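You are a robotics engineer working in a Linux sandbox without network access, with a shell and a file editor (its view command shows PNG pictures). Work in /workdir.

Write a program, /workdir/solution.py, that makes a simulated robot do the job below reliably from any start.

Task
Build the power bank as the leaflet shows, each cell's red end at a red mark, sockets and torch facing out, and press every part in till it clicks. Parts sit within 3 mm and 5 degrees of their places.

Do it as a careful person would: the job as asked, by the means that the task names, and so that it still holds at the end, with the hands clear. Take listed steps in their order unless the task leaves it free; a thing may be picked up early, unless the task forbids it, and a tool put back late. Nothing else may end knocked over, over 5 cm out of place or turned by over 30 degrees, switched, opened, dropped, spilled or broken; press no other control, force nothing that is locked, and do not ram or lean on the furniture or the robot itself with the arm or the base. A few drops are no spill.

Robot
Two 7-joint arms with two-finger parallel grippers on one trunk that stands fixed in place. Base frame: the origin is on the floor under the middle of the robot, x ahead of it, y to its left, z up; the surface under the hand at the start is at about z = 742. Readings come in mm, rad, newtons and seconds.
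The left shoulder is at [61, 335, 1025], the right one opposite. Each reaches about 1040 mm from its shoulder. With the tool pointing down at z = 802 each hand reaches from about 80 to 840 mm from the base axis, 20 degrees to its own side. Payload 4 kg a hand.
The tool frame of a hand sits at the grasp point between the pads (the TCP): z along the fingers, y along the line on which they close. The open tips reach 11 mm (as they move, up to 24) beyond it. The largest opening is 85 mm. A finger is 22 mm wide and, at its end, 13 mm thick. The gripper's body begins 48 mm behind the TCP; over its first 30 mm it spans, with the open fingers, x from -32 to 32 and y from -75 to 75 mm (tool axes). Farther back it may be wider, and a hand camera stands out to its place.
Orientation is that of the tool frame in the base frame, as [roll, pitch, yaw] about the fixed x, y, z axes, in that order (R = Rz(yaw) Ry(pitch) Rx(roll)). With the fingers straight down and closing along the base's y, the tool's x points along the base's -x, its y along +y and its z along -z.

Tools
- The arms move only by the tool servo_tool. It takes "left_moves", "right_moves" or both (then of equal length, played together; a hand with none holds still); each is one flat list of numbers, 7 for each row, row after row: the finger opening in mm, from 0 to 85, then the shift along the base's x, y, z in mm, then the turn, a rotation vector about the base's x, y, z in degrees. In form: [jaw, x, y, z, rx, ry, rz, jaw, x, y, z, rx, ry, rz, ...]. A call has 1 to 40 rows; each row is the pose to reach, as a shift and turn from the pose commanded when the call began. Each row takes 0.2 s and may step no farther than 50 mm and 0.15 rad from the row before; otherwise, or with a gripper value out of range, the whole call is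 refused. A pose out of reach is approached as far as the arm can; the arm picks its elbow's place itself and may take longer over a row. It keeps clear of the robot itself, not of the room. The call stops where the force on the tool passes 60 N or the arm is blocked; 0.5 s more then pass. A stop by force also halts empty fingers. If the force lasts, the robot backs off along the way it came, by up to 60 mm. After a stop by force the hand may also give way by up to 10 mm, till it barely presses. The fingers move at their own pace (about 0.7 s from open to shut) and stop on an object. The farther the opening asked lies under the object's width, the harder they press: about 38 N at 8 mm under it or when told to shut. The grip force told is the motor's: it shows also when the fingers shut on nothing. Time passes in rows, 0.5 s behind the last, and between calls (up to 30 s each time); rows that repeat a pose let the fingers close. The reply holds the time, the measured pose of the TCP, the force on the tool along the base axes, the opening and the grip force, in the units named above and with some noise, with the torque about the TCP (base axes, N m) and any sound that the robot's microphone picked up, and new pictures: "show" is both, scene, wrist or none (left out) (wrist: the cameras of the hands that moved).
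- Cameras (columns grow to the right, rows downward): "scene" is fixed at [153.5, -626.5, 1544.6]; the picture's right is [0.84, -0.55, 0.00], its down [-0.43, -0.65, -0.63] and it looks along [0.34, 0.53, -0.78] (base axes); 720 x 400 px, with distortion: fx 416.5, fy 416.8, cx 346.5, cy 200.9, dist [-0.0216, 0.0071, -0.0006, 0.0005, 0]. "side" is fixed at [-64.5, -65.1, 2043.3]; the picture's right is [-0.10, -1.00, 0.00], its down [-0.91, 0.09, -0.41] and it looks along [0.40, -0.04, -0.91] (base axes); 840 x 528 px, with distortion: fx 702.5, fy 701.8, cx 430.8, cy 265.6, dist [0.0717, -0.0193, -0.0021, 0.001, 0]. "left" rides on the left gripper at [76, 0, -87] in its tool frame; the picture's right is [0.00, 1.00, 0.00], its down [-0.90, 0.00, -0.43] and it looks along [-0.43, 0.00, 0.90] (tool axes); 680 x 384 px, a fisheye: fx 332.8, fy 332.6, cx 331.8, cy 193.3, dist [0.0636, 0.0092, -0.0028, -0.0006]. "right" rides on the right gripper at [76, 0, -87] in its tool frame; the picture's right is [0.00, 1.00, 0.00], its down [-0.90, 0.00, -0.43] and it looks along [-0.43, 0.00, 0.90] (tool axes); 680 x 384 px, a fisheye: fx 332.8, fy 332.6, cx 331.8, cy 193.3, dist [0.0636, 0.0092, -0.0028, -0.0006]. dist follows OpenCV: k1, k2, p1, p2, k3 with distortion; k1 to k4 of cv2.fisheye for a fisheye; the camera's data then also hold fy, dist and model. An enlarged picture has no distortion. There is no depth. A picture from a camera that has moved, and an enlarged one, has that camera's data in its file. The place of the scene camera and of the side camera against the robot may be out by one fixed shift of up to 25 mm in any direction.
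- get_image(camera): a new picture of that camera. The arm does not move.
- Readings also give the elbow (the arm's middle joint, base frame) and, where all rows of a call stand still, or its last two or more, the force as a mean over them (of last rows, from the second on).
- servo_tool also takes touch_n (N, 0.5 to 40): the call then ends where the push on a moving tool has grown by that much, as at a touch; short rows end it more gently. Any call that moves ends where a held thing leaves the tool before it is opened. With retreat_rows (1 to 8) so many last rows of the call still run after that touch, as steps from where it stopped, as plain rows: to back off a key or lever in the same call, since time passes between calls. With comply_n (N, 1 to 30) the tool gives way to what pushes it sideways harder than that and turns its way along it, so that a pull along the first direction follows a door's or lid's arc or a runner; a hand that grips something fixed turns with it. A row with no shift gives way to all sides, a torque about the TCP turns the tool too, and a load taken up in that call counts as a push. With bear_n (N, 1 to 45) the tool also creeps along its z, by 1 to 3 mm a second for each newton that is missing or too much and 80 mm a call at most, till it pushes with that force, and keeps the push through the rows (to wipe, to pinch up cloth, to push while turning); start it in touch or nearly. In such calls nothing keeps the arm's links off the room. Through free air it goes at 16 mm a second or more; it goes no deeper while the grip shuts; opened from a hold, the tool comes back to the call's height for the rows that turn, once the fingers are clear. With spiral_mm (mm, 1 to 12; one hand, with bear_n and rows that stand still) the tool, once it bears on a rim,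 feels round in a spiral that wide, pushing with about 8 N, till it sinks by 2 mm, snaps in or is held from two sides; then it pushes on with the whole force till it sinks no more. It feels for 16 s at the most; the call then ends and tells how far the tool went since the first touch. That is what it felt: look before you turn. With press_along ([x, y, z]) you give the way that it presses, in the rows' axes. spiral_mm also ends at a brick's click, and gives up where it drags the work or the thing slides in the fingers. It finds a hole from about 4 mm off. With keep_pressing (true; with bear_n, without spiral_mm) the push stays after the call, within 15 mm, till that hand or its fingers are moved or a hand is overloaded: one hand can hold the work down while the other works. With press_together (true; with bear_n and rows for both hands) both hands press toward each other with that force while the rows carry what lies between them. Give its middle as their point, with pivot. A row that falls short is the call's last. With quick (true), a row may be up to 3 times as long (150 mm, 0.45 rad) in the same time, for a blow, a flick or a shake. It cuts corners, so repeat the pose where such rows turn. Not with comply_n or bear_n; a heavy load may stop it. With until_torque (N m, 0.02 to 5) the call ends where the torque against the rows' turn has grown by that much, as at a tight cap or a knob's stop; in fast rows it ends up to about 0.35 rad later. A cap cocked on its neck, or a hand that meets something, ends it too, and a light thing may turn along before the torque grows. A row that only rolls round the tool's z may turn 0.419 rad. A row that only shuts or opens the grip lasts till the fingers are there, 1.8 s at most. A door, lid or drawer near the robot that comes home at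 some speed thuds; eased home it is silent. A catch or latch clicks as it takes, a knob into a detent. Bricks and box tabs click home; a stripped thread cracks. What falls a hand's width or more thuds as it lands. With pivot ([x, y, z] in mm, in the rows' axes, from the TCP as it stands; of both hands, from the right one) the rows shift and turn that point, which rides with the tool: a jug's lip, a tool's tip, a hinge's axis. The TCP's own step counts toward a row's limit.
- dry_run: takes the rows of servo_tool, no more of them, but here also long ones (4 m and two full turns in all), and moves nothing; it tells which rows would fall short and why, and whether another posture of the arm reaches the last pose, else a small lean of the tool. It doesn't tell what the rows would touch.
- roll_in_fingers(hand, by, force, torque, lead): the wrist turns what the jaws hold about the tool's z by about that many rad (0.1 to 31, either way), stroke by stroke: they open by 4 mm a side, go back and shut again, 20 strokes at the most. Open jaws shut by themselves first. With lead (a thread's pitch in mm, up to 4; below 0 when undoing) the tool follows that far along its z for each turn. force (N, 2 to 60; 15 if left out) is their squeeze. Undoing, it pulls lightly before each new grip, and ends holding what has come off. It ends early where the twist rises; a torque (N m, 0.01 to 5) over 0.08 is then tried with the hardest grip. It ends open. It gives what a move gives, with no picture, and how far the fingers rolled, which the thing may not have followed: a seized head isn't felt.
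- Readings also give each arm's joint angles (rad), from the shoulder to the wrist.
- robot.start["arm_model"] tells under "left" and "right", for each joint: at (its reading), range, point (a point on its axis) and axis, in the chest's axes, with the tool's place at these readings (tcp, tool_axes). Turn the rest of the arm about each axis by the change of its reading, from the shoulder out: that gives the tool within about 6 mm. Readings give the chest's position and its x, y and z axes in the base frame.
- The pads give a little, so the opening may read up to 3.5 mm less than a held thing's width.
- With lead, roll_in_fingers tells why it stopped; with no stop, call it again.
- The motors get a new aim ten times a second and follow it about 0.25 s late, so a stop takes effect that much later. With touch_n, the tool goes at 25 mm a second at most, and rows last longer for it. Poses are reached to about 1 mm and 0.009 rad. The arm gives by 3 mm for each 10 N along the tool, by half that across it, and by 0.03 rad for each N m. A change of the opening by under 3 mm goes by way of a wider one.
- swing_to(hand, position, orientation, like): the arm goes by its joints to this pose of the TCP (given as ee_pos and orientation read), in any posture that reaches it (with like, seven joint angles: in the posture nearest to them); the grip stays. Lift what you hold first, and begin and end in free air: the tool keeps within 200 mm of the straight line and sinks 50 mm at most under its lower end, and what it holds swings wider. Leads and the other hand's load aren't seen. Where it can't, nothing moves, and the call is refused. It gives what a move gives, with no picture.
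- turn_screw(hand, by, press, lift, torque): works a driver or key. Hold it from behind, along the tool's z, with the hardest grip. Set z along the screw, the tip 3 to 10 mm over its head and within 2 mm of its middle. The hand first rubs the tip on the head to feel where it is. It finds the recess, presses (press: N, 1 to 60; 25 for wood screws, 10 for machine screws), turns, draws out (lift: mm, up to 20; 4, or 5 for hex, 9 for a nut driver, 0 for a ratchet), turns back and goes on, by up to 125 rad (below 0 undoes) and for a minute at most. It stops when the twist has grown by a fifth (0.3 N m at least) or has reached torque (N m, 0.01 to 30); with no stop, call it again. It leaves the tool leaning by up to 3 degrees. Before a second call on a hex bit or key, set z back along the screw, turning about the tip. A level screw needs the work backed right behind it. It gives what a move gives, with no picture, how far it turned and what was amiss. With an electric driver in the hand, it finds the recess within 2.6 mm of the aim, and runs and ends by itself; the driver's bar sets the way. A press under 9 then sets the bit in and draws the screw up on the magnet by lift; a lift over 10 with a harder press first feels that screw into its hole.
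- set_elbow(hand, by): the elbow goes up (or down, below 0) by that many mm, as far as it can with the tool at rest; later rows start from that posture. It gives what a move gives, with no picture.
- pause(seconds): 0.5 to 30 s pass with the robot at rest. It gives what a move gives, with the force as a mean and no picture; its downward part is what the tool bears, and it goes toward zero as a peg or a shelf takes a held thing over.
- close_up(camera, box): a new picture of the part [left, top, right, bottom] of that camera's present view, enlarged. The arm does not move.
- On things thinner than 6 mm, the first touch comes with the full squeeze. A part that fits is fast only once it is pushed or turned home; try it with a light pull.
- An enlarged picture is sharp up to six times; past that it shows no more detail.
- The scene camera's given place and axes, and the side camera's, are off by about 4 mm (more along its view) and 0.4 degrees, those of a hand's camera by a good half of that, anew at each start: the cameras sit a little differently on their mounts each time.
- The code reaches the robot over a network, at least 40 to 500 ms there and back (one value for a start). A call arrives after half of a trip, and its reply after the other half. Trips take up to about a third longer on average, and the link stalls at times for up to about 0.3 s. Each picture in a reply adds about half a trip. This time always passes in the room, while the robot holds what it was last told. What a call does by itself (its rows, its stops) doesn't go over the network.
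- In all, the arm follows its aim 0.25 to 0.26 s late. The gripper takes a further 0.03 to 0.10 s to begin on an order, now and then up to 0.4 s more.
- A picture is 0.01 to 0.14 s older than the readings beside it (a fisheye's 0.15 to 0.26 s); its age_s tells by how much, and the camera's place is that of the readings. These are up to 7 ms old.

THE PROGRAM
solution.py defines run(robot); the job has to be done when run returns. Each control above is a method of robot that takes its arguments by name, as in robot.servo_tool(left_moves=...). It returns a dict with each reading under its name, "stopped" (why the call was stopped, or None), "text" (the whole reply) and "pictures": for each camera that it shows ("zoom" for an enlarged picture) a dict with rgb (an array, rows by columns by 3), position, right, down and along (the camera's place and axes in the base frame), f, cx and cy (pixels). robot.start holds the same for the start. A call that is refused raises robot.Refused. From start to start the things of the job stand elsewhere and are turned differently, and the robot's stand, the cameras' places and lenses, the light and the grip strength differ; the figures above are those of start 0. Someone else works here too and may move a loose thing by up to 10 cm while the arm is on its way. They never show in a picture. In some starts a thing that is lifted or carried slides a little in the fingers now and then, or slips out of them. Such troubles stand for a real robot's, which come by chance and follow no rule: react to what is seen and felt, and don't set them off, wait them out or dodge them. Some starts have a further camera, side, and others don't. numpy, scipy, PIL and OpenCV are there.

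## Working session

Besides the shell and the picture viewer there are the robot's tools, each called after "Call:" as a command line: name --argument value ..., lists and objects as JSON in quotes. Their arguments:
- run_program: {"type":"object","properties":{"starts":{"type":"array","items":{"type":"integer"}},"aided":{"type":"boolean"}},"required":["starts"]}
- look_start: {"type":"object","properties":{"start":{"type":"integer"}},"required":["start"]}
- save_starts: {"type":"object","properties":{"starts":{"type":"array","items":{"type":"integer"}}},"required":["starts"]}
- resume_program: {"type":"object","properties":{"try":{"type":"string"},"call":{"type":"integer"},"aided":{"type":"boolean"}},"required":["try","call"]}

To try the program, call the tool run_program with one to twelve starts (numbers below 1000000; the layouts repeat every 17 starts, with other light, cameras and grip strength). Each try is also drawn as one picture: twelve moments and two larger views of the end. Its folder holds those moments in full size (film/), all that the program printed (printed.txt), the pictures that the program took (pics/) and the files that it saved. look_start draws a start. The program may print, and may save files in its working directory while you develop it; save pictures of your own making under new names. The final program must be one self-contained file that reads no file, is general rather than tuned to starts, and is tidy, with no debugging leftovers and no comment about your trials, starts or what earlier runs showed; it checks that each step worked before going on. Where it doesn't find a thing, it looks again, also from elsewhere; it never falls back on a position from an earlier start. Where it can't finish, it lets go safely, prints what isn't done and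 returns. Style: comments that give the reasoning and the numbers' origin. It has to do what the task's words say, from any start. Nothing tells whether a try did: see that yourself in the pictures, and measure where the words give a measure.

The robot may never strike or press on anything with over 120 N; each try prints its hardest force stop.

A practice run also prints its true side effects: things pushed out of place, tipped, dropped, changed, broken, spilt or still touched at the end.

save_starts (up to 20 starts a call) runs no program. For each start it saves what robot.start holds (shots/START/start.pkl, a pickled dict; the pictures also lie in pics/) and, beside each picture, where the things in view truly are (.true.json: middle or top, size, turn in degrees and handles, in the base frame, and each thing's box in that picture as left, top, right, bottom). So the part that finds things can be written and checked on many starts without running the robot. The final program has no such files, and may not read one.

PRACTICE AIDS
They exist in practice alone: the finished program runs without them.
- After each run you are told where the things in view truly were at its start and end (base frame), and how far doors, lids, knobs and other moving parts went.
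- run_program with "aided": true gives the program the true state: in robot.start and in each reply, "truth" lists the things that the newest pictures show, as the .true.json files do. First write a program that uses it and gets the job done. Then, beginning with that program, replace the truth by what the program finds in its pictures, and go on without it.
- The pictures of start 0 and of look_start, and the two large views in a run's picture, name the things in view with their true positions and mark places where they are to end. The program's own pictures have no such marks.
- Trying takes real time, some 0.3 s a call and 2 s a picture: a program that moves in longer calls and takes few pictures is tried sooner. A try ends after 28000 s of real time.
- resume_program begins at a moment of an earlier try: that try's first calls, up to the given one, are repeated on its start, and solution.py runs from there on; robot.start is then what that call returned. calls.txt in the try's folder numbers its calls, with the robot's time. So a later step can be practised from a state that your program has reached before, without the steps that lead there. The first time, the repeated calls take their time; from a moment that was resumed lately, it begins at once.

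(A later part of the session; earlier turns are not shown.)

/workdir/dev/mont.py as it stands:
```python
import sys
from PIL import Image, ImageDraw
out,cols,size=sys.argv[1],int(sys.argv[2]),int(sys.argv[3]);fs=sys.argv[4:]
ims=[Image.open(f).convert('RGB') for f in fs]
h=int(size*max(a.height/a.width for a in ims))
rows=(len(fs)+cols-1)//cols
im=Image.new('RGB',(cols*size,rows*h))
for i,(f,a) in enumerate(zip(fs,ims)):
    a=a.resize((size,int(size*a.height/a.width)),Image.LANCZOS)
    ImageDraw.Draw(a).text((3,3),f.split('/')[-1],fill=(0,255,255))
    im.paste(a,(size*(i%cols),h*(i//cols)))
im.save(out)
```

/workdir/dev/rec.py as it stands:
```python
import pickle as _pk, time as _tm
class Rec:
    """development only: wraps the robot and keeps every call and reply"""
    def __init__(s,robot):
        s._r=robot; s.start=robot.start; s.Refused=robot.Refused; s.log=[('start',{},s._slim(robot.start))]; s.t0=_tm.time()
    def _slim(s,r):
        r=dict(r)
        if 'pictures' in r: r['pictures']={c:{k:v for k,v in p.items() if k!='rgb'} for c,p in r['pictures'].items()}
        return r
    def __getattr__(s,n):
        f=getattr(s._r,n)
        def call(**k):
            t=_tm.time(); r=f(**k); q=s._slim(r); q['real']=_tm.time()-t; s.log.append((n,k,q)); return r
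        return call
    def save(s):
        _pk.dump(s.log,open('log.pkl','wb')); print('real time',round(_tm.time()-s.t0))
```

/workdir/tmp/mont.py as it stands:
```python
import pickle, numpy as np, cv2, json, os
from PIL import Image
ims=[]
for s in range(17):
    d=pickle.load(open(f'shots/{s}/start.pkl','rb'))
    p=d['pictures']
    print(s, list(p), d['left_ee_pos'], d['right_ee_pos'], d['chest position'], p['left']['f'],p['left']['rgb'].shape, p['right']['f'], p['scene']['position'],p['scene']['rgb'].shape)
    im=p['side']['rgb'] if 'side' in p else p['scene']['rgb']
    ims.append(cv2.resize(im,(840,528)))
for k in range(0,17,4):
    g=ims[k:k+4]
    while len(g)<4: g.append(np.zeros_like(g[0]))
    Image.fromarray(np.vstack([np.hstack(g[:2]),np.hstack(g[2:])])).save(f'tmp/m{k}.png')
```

View /workdir/tmp/a.png

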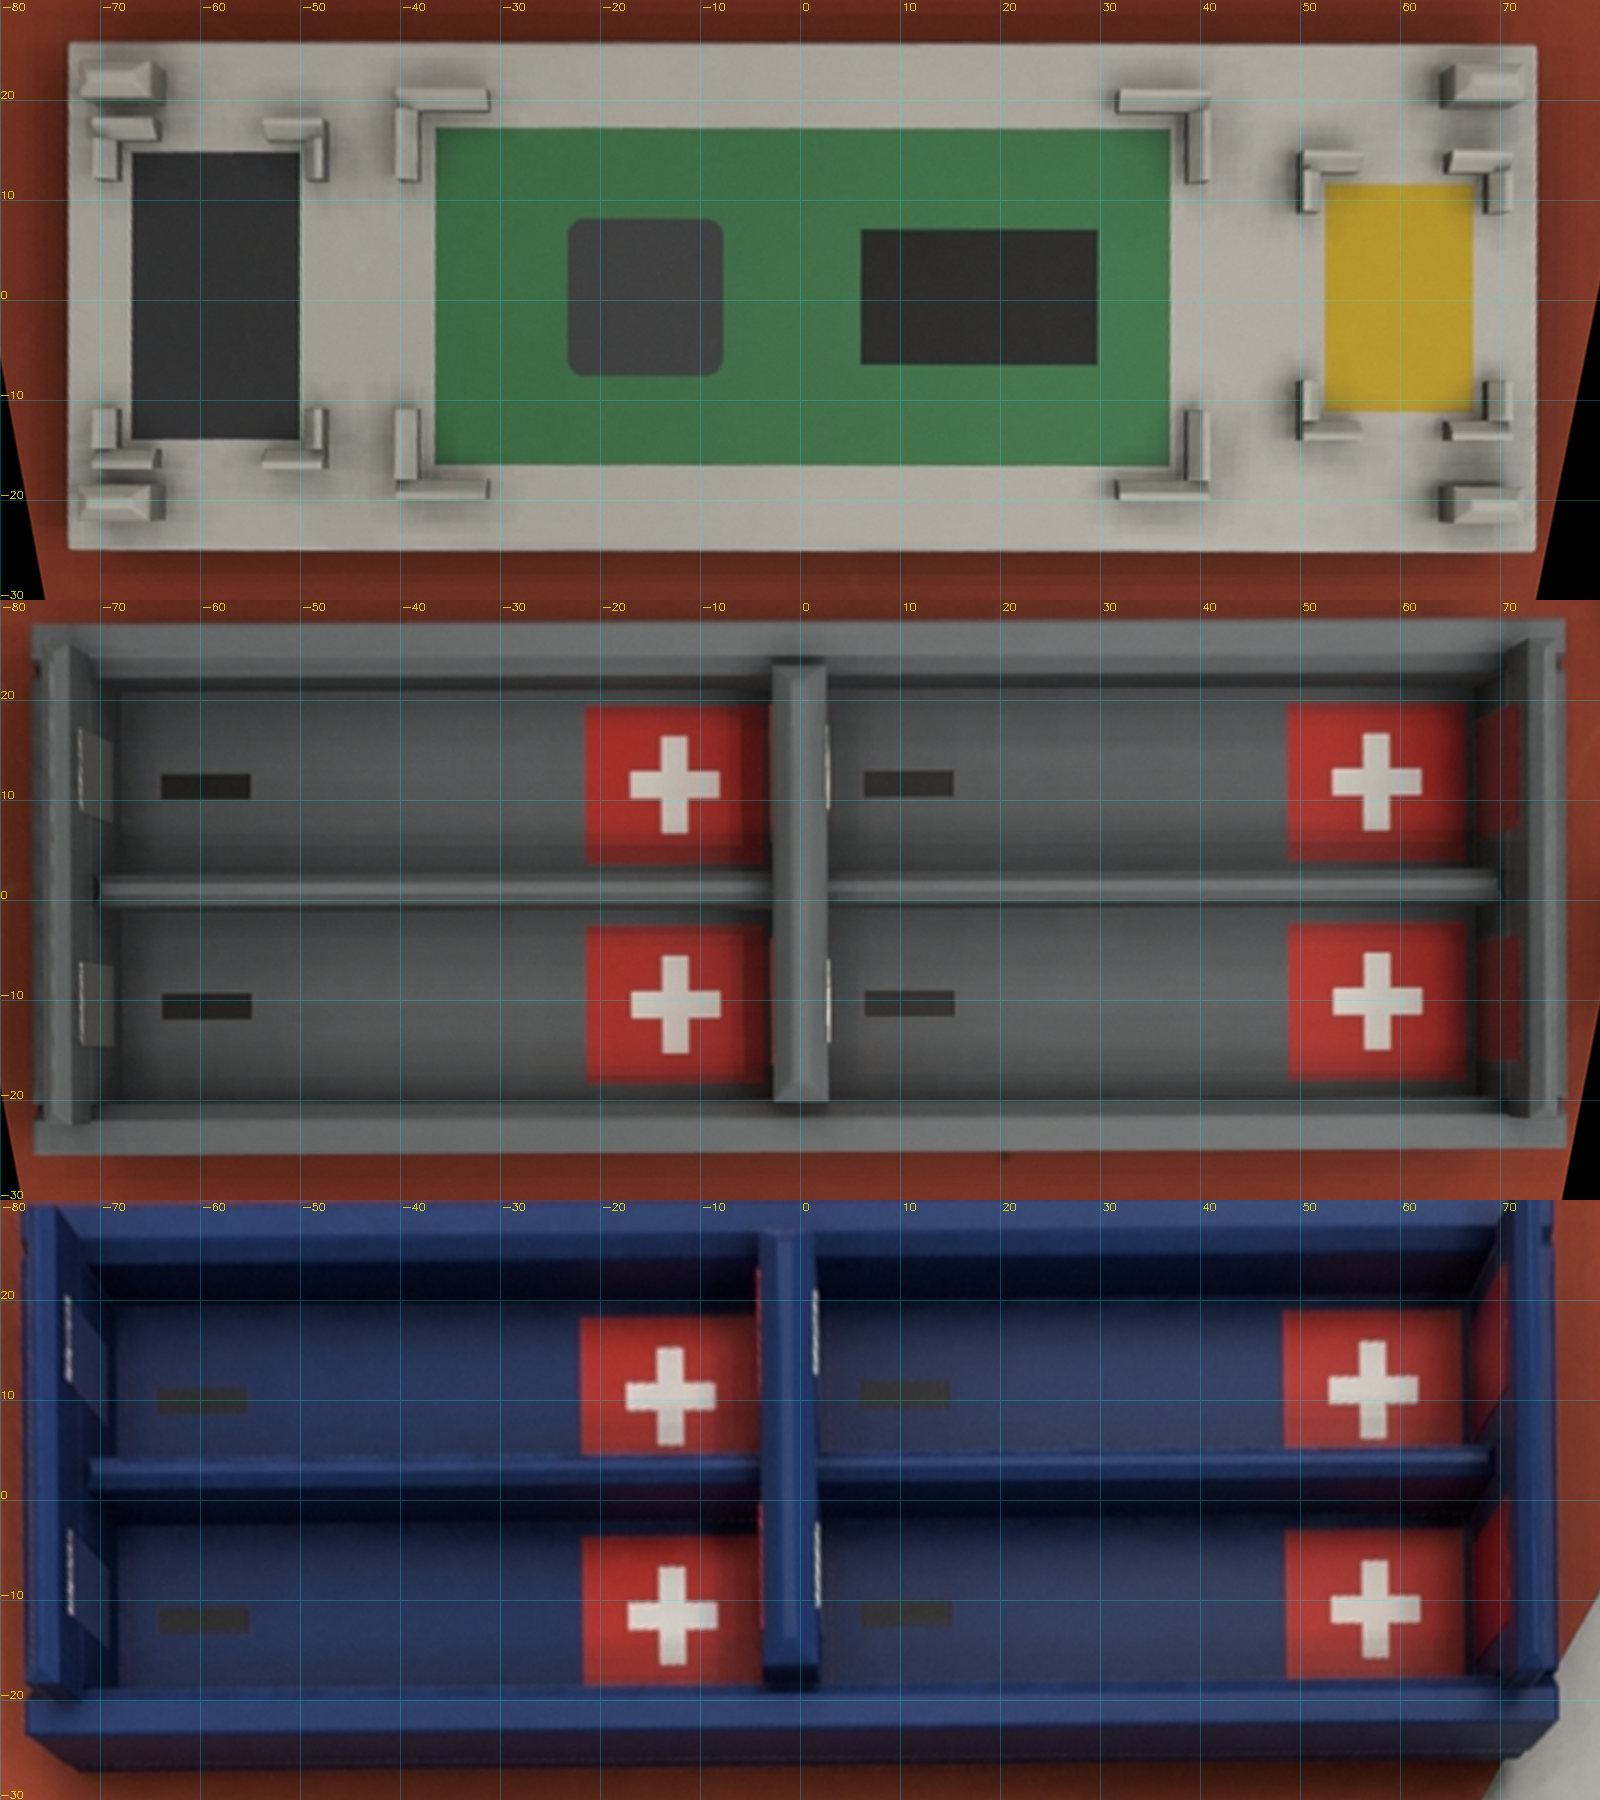

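```bash
cd /workdir; cat > dev/exp2.py <<'E'
import numpy as np, pickle
from scipy.spatial.transform import Rotation as Rot
from PIL import Image
np.set_printoptions(precision=2,suppress=True,linewidth=160)
DOWN=np.diag([-1.,1,-1])
def Rz(a):
    c,s=np.cos(np.radians(a)),np.sin(np.radians(a));return np.array([[c,-s,0],[s,c,0],[0,0,1]])
def wrap(a): return (a+180)%360-180
def tip(w): return np.interp(w,[0,18,30,40,51,65,75,85],[24,24.2,23.7,22.4,20.8,17.6,14.6,10.9])
class Arm:
    def __init__(s,bot,side):
        s.b=bot;s.side=side;s.jaw=85
    def g(s,k): return np.array(s.b.s[s.side+'_'+k])
    @property
    def p(s): return s.g('ee_pos')
    @property
    def R(s): return Rot.from_euler('xyz',s.g('orientation')).as_matrix()
    @property
    def yaw(s): return np.degrees(np.arctan2(-s.R[1,0],-s.R[0,0]))
    def q7(s,pos,yaw):
        sh=np.array([61,335 if s.side=='left' else -335]);az=np.degrees(np.arctan2(pos[1]-sh[1],pos[0]-sh[0]))
        return wrap(180+yaw-az)
    def rows(s,rows,**k):
        r=s.b.r.servo_tool(**{s.side+'_moves':[float(x) for x in np.ravel(rows)]},**k);s.b.s=r
        extra=[l for l in r['text'].split('\n') if not l.startswith(('left','right','chest','clock'))]
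        if extra: print('      >>',extra)
        return r
    def go(s,pos,yaw,jaw=None,step=35,hold=1,**k):
        if jaw is not None: s.jaw=jaw
        d=np.array(pos)-s.p
        dy=wrap(yaw-s.yaw);want=s.q7(pos,yaw)-np.degrees(s.g('joint angles')[6])
        if abs(dy)>30: dy+=360*round((want-dy)/360)
        rest=Rot.from_matrix(Rz(-dy)@Rz(yaw)@DOWN@s.R.T).as_rotvec()
        n=int(max(np.linalg.norm(d)/step,abs(dy)/8+np.linalg.norm(rest)/.1))+1
        rows=[[s.jaw,*(d*i/n),*Rot.from_matrix(Rz(dy*i/n)@Rot.from_rotvec(rest*i/n).as_matrix()).as_rotvec(degrees=True)] for i in range(1,n+1)]
        if n+hold>40:
            s.rows(rows[:n//2]);return s.go(pos,yaw,step=step,hold=hold,**k)
        r=s.rows(rows+rows[-1:]*hold,**k)
        print('  go',s.side,np.round(pos,1),round(yaw),'err',s.p-pos,round(wrap(s.yaw-yaw),2),'F',s.g('force'),'w',s.g('opening'))
        return r
    def grip(s,w,**k):
        s.jaw=w;r=s.rows([[w,0,0,0,0,0,0]]*2,**k);print('  grip',w,s.g('opening'),s.g('gripper_force'),s.p,s.g('force'));return r
    def shift(s,d,n=1,**k):
        return s.rows([[s.jaw,*(np.array(d)*i/n),0,0,0] for i in range(1,n+1)]+[[s.jaw,*d,0,0,0]]*(0 if 'touch_n' in k else 2),**k)
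    def probe(s,fmax,step=1.5):
        tot=0
        for i in range(25):
            r=s.shift([0,0,-step]);tot+=step
            f=np.array(r[s.side+'_mean force']);print('    press',s.p,f,s.g('moment'))
            if f[2]>fmax or r['stopped']: break
        return tot
    def look(s,name,box=(200,130,464,384)):
        z=s.b.r.close_up(camera=s.side,box=list(box))['pictures']['zoom'];Image.fromarray(z['rgb']).save(name+'.png');pickle.dump(z,open(name+'.pkl','wb'))
class Bot:
    def __init__(s,r):
        s.r=r;s.s=r.start;s.L=Arm(s,'left');s.R=Arm(s,'right')
def run(robot):
    robot=Rec(robot)
    try: main(robot)
    finally: robot.save()
def pick(a,c,yaw,w_open,w,ztip):
    a.go([c[0],c[1],ztip+tip(w)+50],yaw,jaw=w_open)
    a.go([c[0],c[1],ztip+tip(w)+15],yaw)
    a.go([c[0],c[1],ztip+tip(w)],yaw,step=8)
    a.grip(0)
    a.shift([0,0,50],3)
E
cat dev/rec.py dev/exp2.py > solution.py; cat >> solution.py <<'E'
def main(robot):
    b=Bot(robot);a=b.L
    b.R.go([400,-520,1000],10)
    S=np.array([385.4,-175.3,742]);Y=-150
    cells=[([424,111,755],-103),([473,100,755],-103),([521,89,755],77),([467,191,755],77)]
    for i,((c,y),(bx,by)) in enumerate(zip(cells,[(35,11),(35,-11),(-35,11),(-35,-11)])):
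        t=S+Rz(Y)@[bx,by,0]
        off=min((0,180),key=lambda o:max(abs(a.q7(c,y+o)),abs(a.q7(t,Y+o))))
        print('CELL',i,off)
        pick(a,c,y+off,32,18,c[2]-3)
        a.look(f'held{i}')
        a.go([t[0],t[1],830],Y+off)
        a.go([t[0],t[1],800],Y+off)
        a.go([t[0],t[1],793],Y+off)
        a.look(f'over{i}')
        a.go([t[0],t[1],770],Y+off,step=2,touch_n=3,hold=0)
        a.grip(24)
        a.look(f'rel{i}')
        a.go([t[0],t[1],800],Y+off)
        a.grip(0)
        a.go([t[0],t[1],780],Y+off,step=2,touch_n=3,hold=0)
        d=a.probe(30,2)
        a.shift([0,0,d+40],3)
        a.look(f'done{i}',(130,0,530,300))
E
```

```text
(no output)
```

Call:
run_program --starts '[0]' --aided true

```text
start 0: the program crashed; ended at 13 s after 12 calls; force stops 0; side effects: none; picture: runs/006_start0/film.png
truly, at the start (base frame, mm): blue bottom shell middle [385.0, -175.0, 751.0], turned -150.0 degrees; green cell middle [398.0, 325.0, 749.0], turned -3.0 degrees; green cell middle [467.0, 191.0, 755.0], turned 77.0 degrees; green cell middle [522.0, 180.0, 758.0], turned 148.0 degrees; green cell middle [629.0, 131.0, 751.0], turned -113.0 degrees; grey cell deck middle [510.0, -110.0, 756.0], turned -90.0 degrees; green cell middle [365.0, 139.0, 757.0], turned -28.0 degrees; green cell middle [424.0, 111.0, 755.0], turned -103.0 degrees; green cell middle [473.0, 100.0, 755.0], turned -103.0 degrees; green cell middle [521.0, 89.0, 755.0], turned 77.0 degrees; white board deck middle [596.0, -121.0, 751.0], turned -89.0 degrees; green charger board middle [392.0, -451.0, 747.0], turned -134.0 degrees; black socket block middle [482.0, -447.0, 747.0], turned 51.0 degrees; yellow torch middle [503.0, -214.0, 748.0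], turned -10.0 degrees; charge display middle [338.0, -269.0, 747.0], turned -103.0 degrees; blue top shell middle [494.0, -336.0, 752.0], turned 158.0 degrees
truly, at the end (base frame, mm): blue bottom shell middle [385.0, -175.0, 751.0], turned -150.0 degrees; green cell middle [398.0, 325.0, 749.0], turned -3.0 degrees; green cell middle [467.0, 191.0, 755.0], turned 77.0 degrees; green cell middle [522.0, 180.0, 758.0], turned 148.0 degrees; green cell middle [629.0, 131.0, 751.0], turned -113.0 degrees; grey cell deck middle [510.0, -110.0, 756.0], turned -90.0 degrees; green cell middle [365.0, 139.0, 757.0], turned -28.0 degrees; green cell middle [424.0, 111.0, 755.0], turned -103.0 degrees; green cell middle [473.0, 100.0, 755.0], turned -103.0 degrees; green cell middle [521.0, 89.0, 755.0], turned 77.0 degrees; white board deck middle [596.0, -121.0, 751.0], turned -89.0 degrees; green charger board middle [392.0, -451.0, 747.0], turned -134.0 degrees; black socket block middle [482.0, -447.0, 747.0], turned 51.0 degrees; yellow torch middle [503.0, -214.0, 748.0], turned -10.0 degrees; charge display middle [338.0, -269.0, 747.0], turned -103.0 degrees; blue top shell middle [494.0, -336.0, 752.0], turned 158.0 degrees
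  go right [ 400 -520 1000] 10 err [-2.5 -2.5 -1.3] -0.23 F [ 0.6 -0.1  0. ] w 85.3
CELL 0 180
  go left [424.  111.  826.2] 77 err [ 83.6 -28.2 165.2] -152.21 F [ 0.3  0.7 -0.8] w 32.0
  go left [424.  111.  791.2] 77 err [ 82.4 -28.2 199.3] -152.78 F [ 0.8  0.4 -0.3] w 32.0
  go left [424.  111.  776.2] 77 err [ 81.1 -28.7 214.2] -153.29 F [-0.2 -0.4  0. ] w 32.0
  grip 0 0.0 28.5 [505.1  82.2 990.4] [-0.1 -0.1  0.3]
  go left [ 360.6 -202.3  830. ] 30 err [142.61 283.63 167.  ] -106.29 F [-0.4 -0.1  0.1] w 0.0
  go left [ 360.6 -202.3  800. ] 30 err [141.21 283.03 196.7 ] -106.64 F [-0.6  0.1 -0.2] w 0.0
  go left [ 360.6 -202.3  793. ] 30 err [140.21 282.63 203.  ] -107.1 F [0.1 0.1 0. ] w 0.0
real time 10
Traceback (most recent call last):
  File "solution.py", line 75, in run
    try: main(robot)
         ~~~~^^^^^^^
  File "solution.py", line 98, in main
    a.go([t[0],t[1],770],Y+off,step=2,touch_n=3,hold=0)
    ~~~~^^^^^^^^^^^^^^^^^^^^^^^^^^^^^^^^^^^^^^^^^^^^^^^
  File "solution.py", line 53, in go
    s.rows(rows[:n//2]);return s.go(pos,yaw,step=step,hold=hold,**k)
    ~~~~~~^^^^^^^^^^^^^
  File "solution.py", line 40, in rows
    r=s.b.r.servo_tool(**{s.side+'_moves':[float(x) for x in np.ravel(rows)]},**k);s.b.s=r
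  File "solution.py", line 13, in call
    t=_tm.time(); r=f(**k); q=s._slim(r); q['real']=_tm.time()-t; s.log.append((n,k,q)); return r
                    ~^^^^^
Refused: moves must be a list of 7 to 280 entries
```

```bash
cd /workdir; python3 - <<'E'
s=open('dev/exp2.py').read()
s=s.replace("return wrap(180+yaw-az)","return wrap(180+yaw-az+15*(1 if s.side=='right' else .5))")
s=s.replace("want=s.q7(pos,yaw)-np.degrees(s.g('joint angles')[6])","want=s.q7(pos,yaw)-np.degrees(s.g('joint angles')[6])*(1 if s.side=='right' else -1)")
s=s.replace("if abs(dy)>30: dy+=","if abs(dy)>5: dy+=")
open('dev/exp2.py','w').write(s)
t=open('solution.py').read()
open('dev/main2.py','w').write(t[t.rindex('def main(robot)'):])
E
cat dev/rec.py dev/exp2.py dev/main2.py > solution.py
cat > tmp/k.py <<'E'
import pickle,numpy as np
from scipy.spatial.transform import Rotation as Rot
np.set_printoptions(precision=2,suppress=True,linewidth=160)
L=pickle.load(open('runs/005_start0/log.pkl','rb'))
M=L[0][2]['arm_model']['right']
def fk(q):
    R=np.eye(3);t=np.zeros(3)
    for a,p,d in zip(M['axis'],M['point'],np.array(q)-M['at']):
        Q=Rot.from_rotvec(np.array(a)/np.linalg.norm(a)*d).as_matrix();t=t+R@(p-Q@p);R=R@Q
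    return R@M['tcp']+t+[0,0,1024.7],R@np.array(M['tool_axes']).T
for n,k,r in L[::8]:
    if 'right_ee_pos' in r:
        p,R=fk(r['right_joint angles']);print(p-r['right_ee_pos'],Rot.from_matrix(R@Rot.from_euler('xyz',r['right_orientation']).as_matrix().T).as_rotvec(degrees=True))
E
python3 tmp/k.py
```

```text
[-0.12 -0.17 -0.54] [-0.04  0.09 -0.02]
[-0.27  0.42 -0.18] [0.04 0.02 0.05]
[0.27 0.61 0.43] [ 0.1  -0.09 -0.13]
[ 0.03  0.4  -0.37] [ 0.   -0.   -0.09]
[0.34 1.08 0.08] [ 0.06 -0.01  0.06]
[ 0.38 -0.   -0.08] [-0.01 -0.07 -0.05]
[ 0.56 -0.27  0.43] [-0.08 -0.14  0.  ]
[ 0.67 -0.37  0.21] [-0.07 -0.06  0.05]
[0.03 0.48 0.29] [ 0.02  0.03 -0.02]
[ 0.12  0.83 -0.13] [0.06 0.   0.01]
[-0.12 -0.63 -0.19] [-0.03  0.06 -0.13]
[ 0.07 -0.4   0.51] [ 0.03  0.05 -0.11]
[-0.06 -0.79 -0.65] [-0.13  0.1  -0.13]
```

Call:
run_program --starts '[0]'

```text
start 0: the program ran to its end; ended at 175 s after 131 calls; force stops 0; side effects: none; picture: runs/007_start0/film.png
truly, at the start (base frame, mm): blue bottom shell middle [385.0, -175.0, 751.0], turned -150.0 degrees; green cell middle [398.0, 325.0, 749.0], turned -3.0 degrees; green cell middle [467.0, 191.0, 755.0], turned 77.0 degrees; green cell middle [522.0, 180.0, 758.0], turned 148.0 degrees; green cell middle [629.0, 131.0, 751.0], turned -113.0 degrees; grey cell deck middle [510.0, -110.0, 756.0], turned -90.0 degrees; green cell middle [365.0, 139.0, 757.0], turned -28.0 degrees; green cell middle [424.0, 111.0, 755.0], turned -103.0 degrees; green cell middle [473.0, 100.0, 755.0], turned -103.0 degrees; green cell middle [521.0, 89.0, 755.0], turned 77.0 degrees; white board deck middle [596.0, -121.0, 751.0], turned -89.0 degrees; green charger board middle [392.0, -451.0, 747.0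], turned -134.0 degrees; black socket block middle [482.0, -447.0, 747.0], turned 51.0 degrees; yellow torch middle [503.0, -214.0, 748.0], turned -10.0 degrees; charge display middle [338.0, -269.0, 747.0], turned -103.0 degrees; blue top shell middle [494.0, -336.0, 752.0], turned 158.0 degrees
truly, at the end (base frame, mm): blue bottom shell middle [386.0, -175.0, 751.0], turned -150.0 degrees; green cell middle [398.0, 325.0, 749.0], turned -3.0 degrees; green cell middle [411.0, -147.0, 754.0], turned -150.0 degrees; green cell middle [515.0, 175.0, 757.0], turned 105.0 degrees; green cell middle [629.0, 131.0, 751.0], turned -113.0 degrees; grey cell deck middle [510.0, -110.0, 756.0], turned -90.0 degrees; green cell middle [366.0, 140.0, 757.0], turned -28.0 degrees; green cell middle [360.0, -202.0, 754.0], turned -150.0 degrees; green cell middle [349.0, -183.0, 754.0], turned -150.0 degrees; green cell middle [422.0, -167.0, 754.0], turned -150.0 degrees; white board deck middle [596.0, -121.0, 751.0], turned -89.0 degrees; green charger board middle [392.0, -451.0, 747.0], turned -134.0 degrees; black socket block middle [482.0, -447.0, 747.0], turned 51.0 degrees; yellow torch middle [503.0, -214.0, 748.0], turned -10.0 degrees; charge display middle [338.0, -269.0, 747.0], turned -103.0 degrees; blue top shell middle [494.0, -336.0, 752.0], turned 158.0 degrees
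 -170.8  786.3] [-3.54  4.31 29.93] [0.26 0.16 0.  ]
    press [ 423.1 -170.8  786.3] [-4.23  5.39 32.81] [0.3  0.15 0.  ]
CELL 3 0
  go left [467.  191.  826.2] 77 err [ 0.  -1.2 -2.6] -0.02 F [ 0.1 -0.2  0. ] w 31.9
  go left [467.  191.  791.2] 77 err [-0.2 -1.7 -0.2] 0.1 F [ 1.   0.1 -0.6] w 31.9
  go left [467.  191.  776.2] 77 err [-0.1  1.4  1.2] 0.1 F [0.5 1.3 0.4] w 31.9
  grip 0 18.3 37.6 [466.8 192.1 777.3] [ 0.2 -0.1  0.6]
  go left [ 410.2 -148.3  830. ] -150 err [-0.91 -0.43 -0.8 ] -0.38 F [ 0.9 -0.1 -0.1] w 18.3
  go left [ 410.2 -148.3  800. ] -150 err [-0.11  0.07 -0.9 ] 0.08 F [ 0.1 -0.2 -0.5] w 18.3
  go left [ 410.2 -148.3  793. ] -150 err [-0.91  0.07  0.7 ] -0.03 F [ 1.  -0.1 -0.1] w 18.3
      >> ["stopped in row 5 (left hand): the force on the tool changed by as much as was asked; the commanded pose now lies on the row's line, as far along as the tool got"]
  go left [ 410.2 -148.3  770. ] -150 err [ 0.99  0.27 16.7 ] 0.08 F [-0.5 -0.3  0.1] w 18.3
  grip 24 24.2 0.2 [ 410.4 -147.6  787.2] [ 1.1 -0.1  0.2]
  go left [ 410.2 -148.3  800. ] -150 err [-0.31 -0.03  0.3 ] 0.08 F [ 0.7 -0.7  0.2] w 24.2
  grip 0 0.1 28.7 [ 410.  -148.4  800.5] [ 0.1 -0.1  0.3]
      >> ["stopped in row 7 (left hand): the force on the tool changed by as much as was asked; the commanded pose now lies on the row's line, as far along as the tool got"]
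  go left [ 410.2 -148.3  780. ] -150 err [ 0.69 -0.53 12.6 ] 0.08 F [0.1 0.5 0. ] w 0.1
    press [ 411.4 -148.9  792.3] [-0.5 -0.3  2.4] [-0.03  0.01 -0.01]
    press [ 411.8 -149.4  792.3] [-0.66 -0.36  4.31] [-0.02  0.03  0.01]
    press [ 411.8 -149.5  791.8] [-0.98 -0.88  6.04] [0.   0.07 0.01]
      >> ['heard: snap']
    press [ 411.7 -149.6  788.1] [-0.96 -0.84  4.36] [0.01 0.04 0.02]
    press [ 411.8 -149.9  786.9] [-0.02 -0.12  5.62] [-0.03  0.01  0.04]
    press [ 411.8 -149.9  786.8] [0.54 0.   7.07] [ 0.03 -0.01 -0.03]
    press [ 411.9 -149.9  786.7] [-0.37 -0.46 10.4 ] [-0.02  0.05  0.02]
    press [ 412.  -150.1  786.6] [-1.26  0.43 13.14] [-0.01  0.11  0.01]
    press [ 412.2 -150.3  786.6] [-1.82  1.67 16.45] [0.09 0.14 0.02]
    press [ 412.5 -150.5  786.7] [-3.04  2.9  19.65] [0.04 0.21 0.  ]
    press [ 412.5 -150.6  786.7] [-2.34  3.02 22.22] [ 0.12  0.22 -0.02]
    press [ 412.5 -150.7  786.6] [-3.07  3.9  25.87] [0.18 0.24 0.  ]
    press [ 413.  -151.3  786.4] [-3.98  5.32 28.77] [ 0.25  0.17 -0.05]
    press [ 413.1 -151.5  786.4] [-4.79  6.15 31.6 ] [ 0.24  0.27 -0.02]
real time 132
```

```bash
cd /workdir; grep -v "stopped in row" runs/007_start0/printed.txt | awk '/press/{n++; if(n>7) next} !/press/&&!/heard/{n=0} {print}' | cut -c1-110 | head -80; cd runs/007_start0; python3 ../../dev/mont.py ../../tmp/a.png 4 450 held0.png over0.png rel0.png done0.png held1.png over1.png rel1.png done1.png held3.png over3.png rel3.png done3.png
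```

```text
  go right [ 400 -520 1000] 10 err [-2.2 -2.4 -1.4] -0.23 F [ 0.5 -0.2  0. ] w 85.3
CELL 0 180
  go left [424.  111.  826.2] 77 err [0.4 1.3 0.4] -0.08 F [ 0.2  0.8 -0.6] w 32.0
  go left [424.  111.  791.2] 77 err [-0.6 -0.9 -0.5] -0.08 F [ 0.8  0.4 -0.3] w 32.0
  go left [424.  111.  776.2] 77 err [0.2 0.2 0.7] -0.08 F [ 0.  -0.4  0. ] w 32.0
  grip 0 18.4 37.2 [424.2 111.2 776.8] [-0.2 -0.1 -0.2]
  go left [ 360.6 -202.3  830. ] 30 err [-1.49 -0.07 -0.2 ] -0.0 F [ 1.  -0.7 -0.5] w 18.4
  go left [ 360.6 -202.3  800. ] 30 err [ 0.81  0.33 -0.3 ] -0.0 F [ 1.3  0.5 -0.6] w 18.4
  go left [ 360.6 -202.3  793. ] 30 err [ 0.11 -1.07  0.6 ] -0.0 F [ 0.2 -0.2 -0.6] w 18.4
  go left [ 360.6 -202.3  770. ] 30 err [ 0.41 -1.37 12.1 ] -0.0 F [ 0.3 -0.1 -1.3] w 18.4
  grip 24 24.3 0.2 [ 360.9 -204.1  782.2] [-1.3  1.1 -0.3]
  go left [ 360.6 -202.3  800. ] 30 err [-0.19  0.93  0.3 ] -0.11 F [0.3 0.  0.5] w 24.3
  grip 0 0.0 27.8 [ 360.3 -201.5  800.3] [ 0.5 -0.3  0.5]
  go left [ 360.6 -202.3  780. ] 30 err [-0.09 -0.07 12.5 ] -0.11 F [ 0.7 -0.3  1.7] w 0.0
    press [ 360.6 -202.7  792.3] [-0.01  0.43  2.99] [0.   0.02 0.02]
    press [ 360.6 -202.5  792.1] [-0.26  0.09  5.32] [0.01 0.   0.05]
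    press [ 360.7 -202.5  790.1] [0.62 0.39 5.01] [0.03 0.   0.01]
      >> ['heard: snap']
    press [ 360.7 -202.8  787.6] [0.02 0.54 4.85] [ 0.04  0.02 -0.02]
    press [ 360.8 -202.6  787. ] [-0.21  0.15  5.73] [ 0.02 -0.02 -0.04]
    press [ 360.9 -202.9  786.8] [-0.4   2.23  9.78] [0.05 0.01 0.03]
    press [ 360.9 -203.4  786.7] [-1.42  1.79 11.07] [0.03 0.06 0.04]
CELL 1 180
  go left [473.  100.  826.2] 77 err [-1.5 -0.8  1.8] 0.21 F [ 0.1  0.7 -0.6] w 31.8
  go left [473.  100.  791.2] 77 err [-0.2  0.5 -0.7] -0.02 F [-0.2  0.   0.9] w 31.8
  go left [473.  100.  776.2] 77 err [1.  0.  0.2] -0.02 F [-1.  -0.1  0.2] w 31.8
  grip 0 18.4 37.5 [473.8  99.7 776.7] [ 1.1  0.2 -0.6]
  go left [ 349.6 -183.3  830. ] 30 err [ 0.51 -0.23 -2.8 ] -0.17 F [-0.4  0.2 -0.2] w 18.4
  go left [ 349.6 -183.3  800. ] 30 err [ 0.41 -0.63  0.  ] -0.06 F [ 0.3 -0.6 -0.4] w 18.4
  go left [ 349.6 -183.3  793. ] 30 err [-0.69  0.07  0.7 ] -0.06 F [-0.5  0.8 -1. ] w 18.4
  go left [ 349.6 -183.3  770. ] 30 err [-0.39 -0.43 17.  ] -0.06 F [-0.8  0.4  0.3] w 18.4
  grip 24 24.6 0.1 [ 348.8 -183.5  787.1] [-0.4  0.3 -0.1]
  go left [ 349.6 -183.3  800. ] 30 err [-0.19  0.77  0.1 ] -0.11 F [ 0.7 -0.1 -0.3] w 24.6
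  grip 0 0.2 28.5 [ 349.5 -182.5  800.1] [-0.6 -0.3 -0.1]
  go left [ 349.6 -183.3  780. ] 30 err [ 0.21  0.47 12.9 ] -0.11 F [-0.2 -0.6  0.7] w 0.2
    press [ 349.1 -183.4  793. ] [0.66 0.16 2.6 ] [0.   0.   0.01]
    press [ 349.5 -183.9  792.4] [0.44 0.49 4.2 ] [ 0.02  0.   -0.01]
    press [ 349.7 -184.4  790.8] [-0.03  0.39  5.23] [ 0.01 -0.02  0.01]
    press [ 349.6 -183.8  788.4] [0.26 0.38 4.68] [ 0.02  0.02 -0.01]
      >> ['heard: snap']
    press [ 349.7 -184.5  787. ] [-0.09  0.63  5.85] [ 0.01 -0.01  0.04]
    press [ 349.8 -184.6  786.9] [0.11 0.68 7.33] [ 0.06 -0.01  0.01]
    press [ 350.  -185.   786.7] [-0.35  1.55 10.56] [ 0.04 -0.01  0.03]
CELL 2 0
  go left [521.   89.  826.2] 77 err [0.6 0.9 2.6] 0.1 F [ 0.5 -0.1 -0.4] w 32.0
  go left [521.   89.  791.2] 77 err [-0.1 -0.4 -0.7] 0.04 F [-0.1  0.2  0.5] w 32.0
  go left [521.   89.  776.2] 77 err [ 0.  -0.2 -0.5] 0.04 F [0.  0.6 0. ] w 32.0
  grip 0 18.4 37.1 [521.3  88.6 776.9] [0.8 0.  0.2]
  go left [ 421.2 -167.3  830. ] -150 err [ 0.19  1.23 -1.1 ] -0.38 F [ 0.3 -0.6 -0.9] w 18.4
  go left [ 421.2 -167.3  800. ] -150 err [-0.01 -0.27  0.4 ] 0.08 F [-0.9  0.  -0.8] w 18.4
  go left [ 421.2 -167.3  793. ] -150 err [ 0.29 -0.37  0.6 ] 0.08 F [ 0.3  0.6 -0.5] w 18.4
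  go left [ 421.2 -167.3  770. ] -150 err [-0.01 -0.27 11.7 ] 0.19 F [ 0.8  0.3 -1.4] w 18.4
  grip 24 24.4 0.1 [ 421.6 -167.3  782.2] [ 0.6  1.5 -0.2]
  go left [ 421.2 -167.3  800. ] -150 err [-0.41 -0.47 -0.2 ] 0.08 F [-0.2 -0.2 -0.5] w 24.4
  grip 0 0.2 28.4 [ 420.9 -167.9  799.9] [ 0.2 -0.2 -0.1]
  go left [ 421.2 -167.3  780. ] -150 err [-0.21 -0.67 12.8 ] 0.08 F [ 0.4 -0.6  1.3] w 0.2
    press [ 421.3 -168.3  792.6] [-0.53  0.56  2.84] [0.02 0.   0.  ]
    press [ 421.2 -168.1  792.4] [-0.39 -0.71  4.52] [-0.03  0.   -0.01]
    press [ 421.7 -168.5  790.2] [-0.7  -0.15  4.7 ] [ 0.01  0.01 -0.02]
      >> ['heard: snap']
    press [ 421.6 -168.4  788.4] [-0.19 -0.58  4.6 ] [ 0.    0.06 -0.03]
    press [ 421.8 -168.3  787. ] [-0.41 -0.13  5.27] [ 0.03 -0.01 -0.02]
    press [ 422.  -168.7  786.7] [-0.63  1.41  8.24] [-0.04  0.09 -0.03]
    press [ 422.2 -169.6  786.8] [-1.63  1.28  9.96] [0.03 0.   0.01]
CELL 3 0
  go left [467.  191.  826.2] 77 err [ 0.  -1.2 -2.6] -0.02 F [ 0.1 -0.2  0. ] w 31.9
  go left [467.  191.  791.2] 77 err [-0.2 -1.7 -0.2] 0.1 F [ 1.   0.1 -0.6] w 31.9
  go left [467.  191.  776.2] 77 err [-0.1  1.4  1.2] 0.1 F [0.5 1.3 0.4] w 31.9
  grip 0 18.3 37.6 [466.8 192.1 777.3] [ 0.2 -0.1  0.6]
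  go left [ 410.2 -148.3  830. ] -150 err [-0.91 -0.43 -0.8 ] -0.38 F [ 0.9 -0.1 -0.1] w 18.3
  go left [ 410.2 -148.3  800. ] -150 err [-0.11  0.07 -0.9 ] 0.08 F [ 0.1 -0.2 -0.5] w 18.3
  go left [ 410.2 -148.3  793. ] -150 err [-0.91  0.07  0.7 ] -0.03 F [ 1.  -0.1 -0.1] w 18.3
  go left [ 410.2 -148.3  770. ] -150 err [ 0.99  0.27 16.7 ] 0.08 F [-0.5 -0.3  0.1] w 18.3
  grip 24 24.2 0.2 [ 410.4 -147.6  787.2] [ 1.1 -0.1  0.2]
  go left [ 410.2 -148.3  800. ] -150 err [-0.31 -0.03  0.3 ] 0.08 F [ 0.7 -0.7  0.2] w 24.2
  grip 0 0.1 28.7 [ 410.  -148.4  800.5] [ 0.1 -0.1  0.3]
  go left [ 410.2 -148.3  780. ] -150 err [ 0.69 -0.53 12.6 ] 0.08 F [0.1 0.5 0. ] w 0.1
    press [ 411.4 -148.9  792.3] [-0.5 -0.3  2.4] [-0.03  0.01 -0.01]
    press [ 411.8 -149.4  792.3] [-0.66 -0.36  4.31] [-0.02  0.03  0.01]
    press [ 411.8 -149.5  791.8] [-0.98 -0.88  6.04] [0.   0.07 0.01]
```

View /workdir/tmp/a.png

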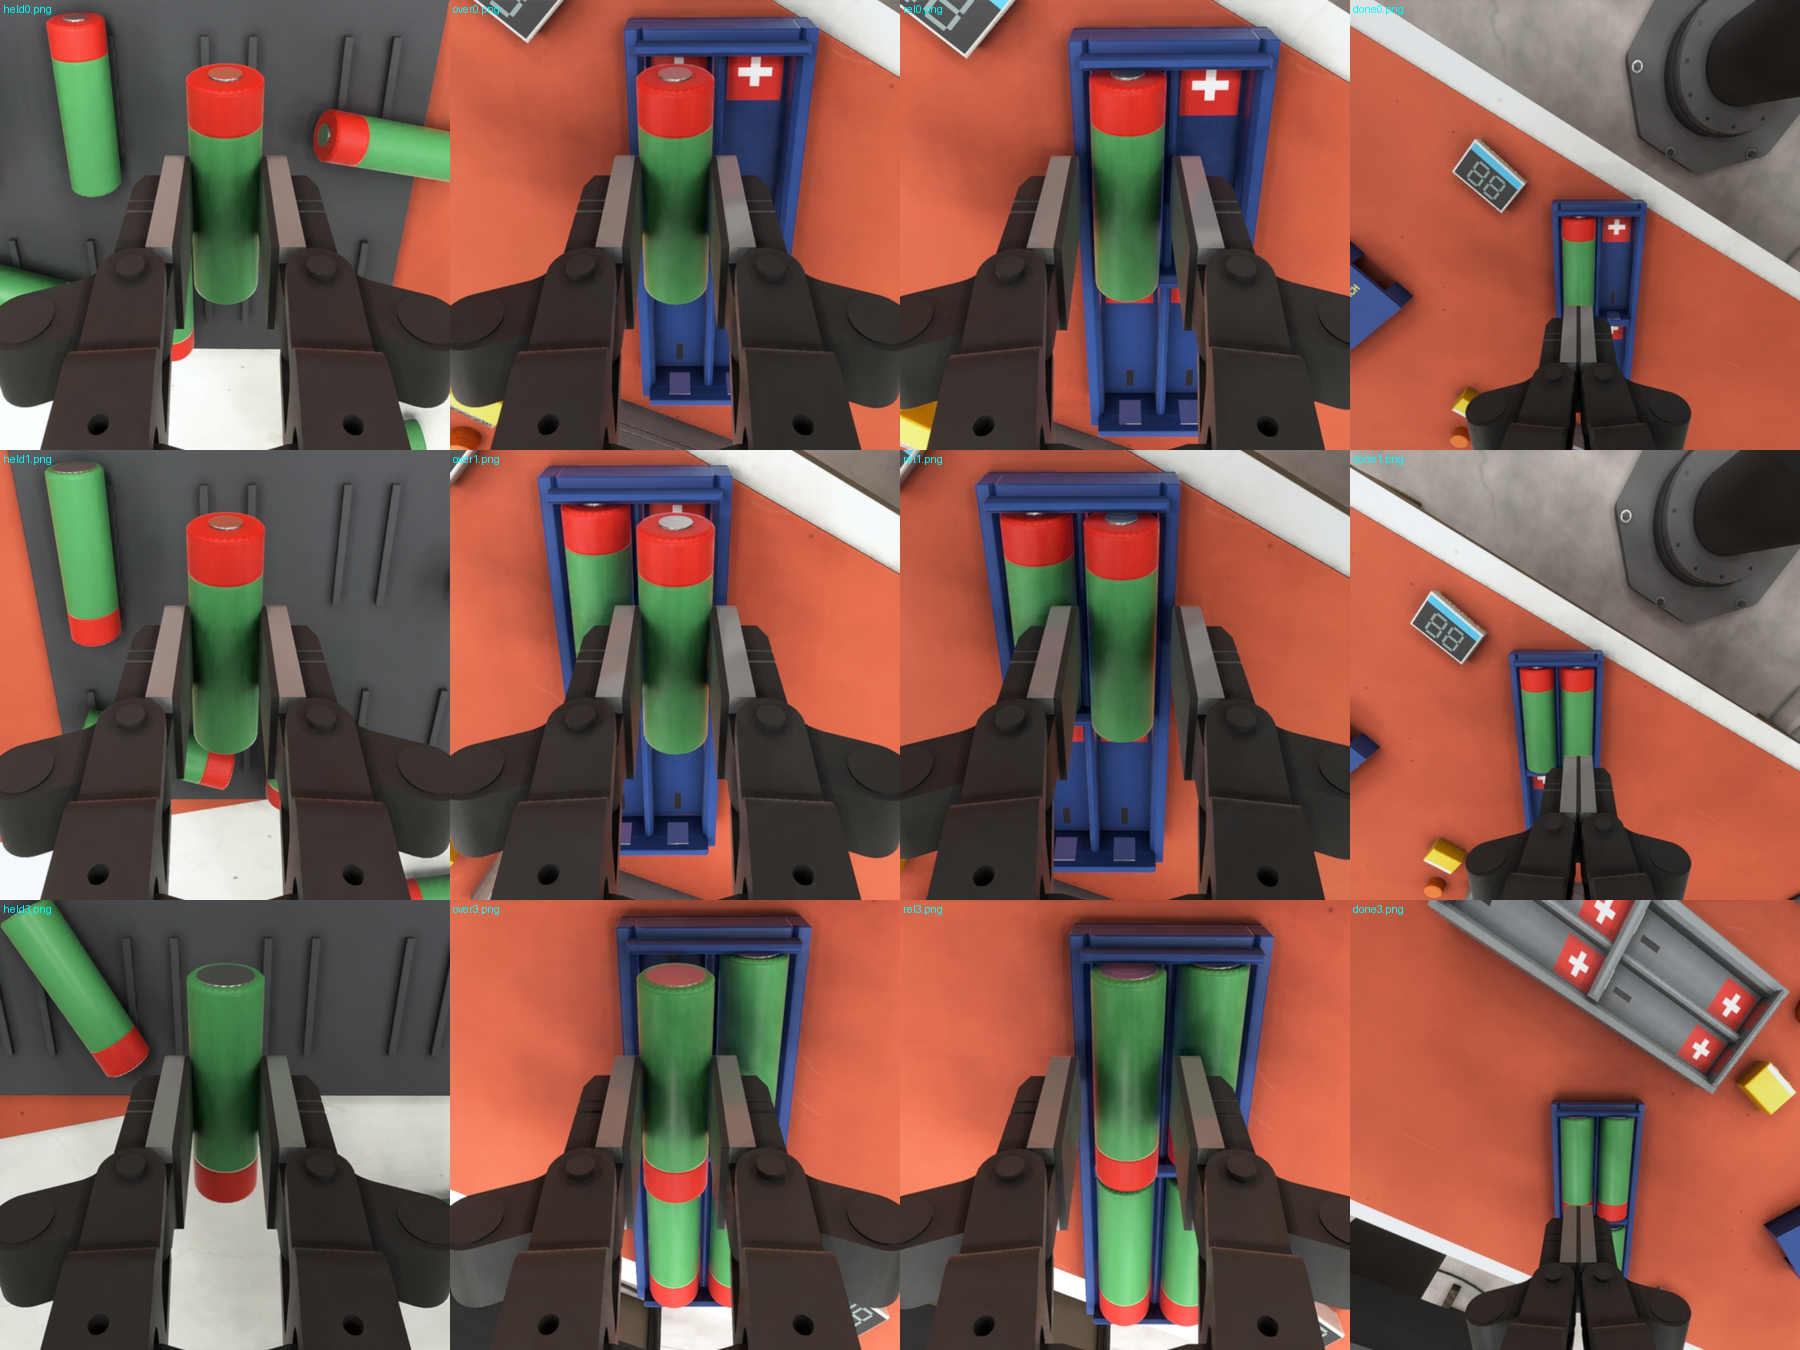

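```bash
cd /workdir; tail -2 runs/007_start0/calls.txt; cat > dev/main3.py <<'E'
def main(robot):
    b=Bot(robot);a=b.L
    S=np.array([385.8,-175.3,742]);Y=-150
    def at(x,y): return S+Rz(Y)@[x,y,0]
    def probe(a,fmax,step=2):
        tot=0;out=[];extra=0
        for i in range(25):
            r=a.shift([0,0,-step]);tot+=step
            f=np.array(r[a.side+'_mean force']);out.append(f"{a.p[2]-742:.1f}/{f[2]:.0f}"+('*' if 'heard' in r['text'] else ''))
            extra+=extra>0 or 'heard' in r['text']
            if f[2]>fmax or r['stopped'] or extra>3: break
        print('   PRESS',' '.join(out),a.p[:2]);a.shift([0,0,f[2]/1.6]);return extra>0
    def part(a,name,c,y,gy,wo,w,ztip,xy,ztop,hold=35):
        t=at(*xy)
        off=gy+min((0,180),key=lambda o:max(abs(a.q7(c,y+o+gy)),abs(a.q7(t,Y+o+gy))))
        print('PART',name,off)
        a.go([c[0],c[1],860],y+off,jaw=wo)
        pick(a,c,y+off,wo,w,ztip)
        a.go([c[0],c[1],860],y+off)
        a.go([t[0],t[1],860],Y+off)
        z=742+ztop+tip(w)+ztip-742
        a.go([t[0],t[1],z+22],Y+off);a.go([t[0],t[1],z+12],Y+off)
        a.look('over_'+name,(180,60,484,384))
        a.go([t[0],t[1],z-3],Y+off,step=2,touch_n=3,hold=0)
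        ok=probe(a,hold) if hold else False
        a.grip(w+8)
        a.shift([0,0,25],2)
        if not ok:
            a.grip(0);a.shift([0,0,-35],18,touch_n=3);probe(a,35)
        a.go([t[0],t[1],880],Y+off)
        a.look('done_'+name,(180,0,484,260))
    a.go([420,150,900],0)
    part(b.R,'grey',[510,-110.5],-90,0,64,51,742+8,(0,0),12)
    b.R.go([400,-480,950],40)
    for i,(c,y,xy) in enumerate([([398,325,749],-3,(35,11)),([629,131,751],-113,(35,-11)),([366,140,757],-28,(-35,11)),([515,175,757],105,(-35,-11))]):
        part(a,f'cell{i}',c,y,0,32,18,c[2]-3,xy,25+9-(c[2]-742),0)
    a.go([420,300,950],0)
    a=b.R
    part(a,'white',[596.3,-121],-89,0,64,51,742+3,(0,0),34)
    part(a,'board',[392,-451],-134,0,48,36,742.5,(0,0),46)
    part(a,'socket',[482,-447],51,0,42,30,747,(-59,0),46)
    part(a,'torch',[503,-214],-10,0,34,24,747,(60,0),46)
    part(a,'display',[338,-269],-103,0,33,21,745,(18,0),52)
E
cat dev/rec.py dev/exp2.py dev/main3.py > solution.py; sed -i "s/        print('  go'/        0 and print('  go'/; s/if extra: print/if extra and 'changed by' not in extra[0]: print/" solution.py
```

```text
130 174.6 s servo_tool
131 174.7 s close_up
```

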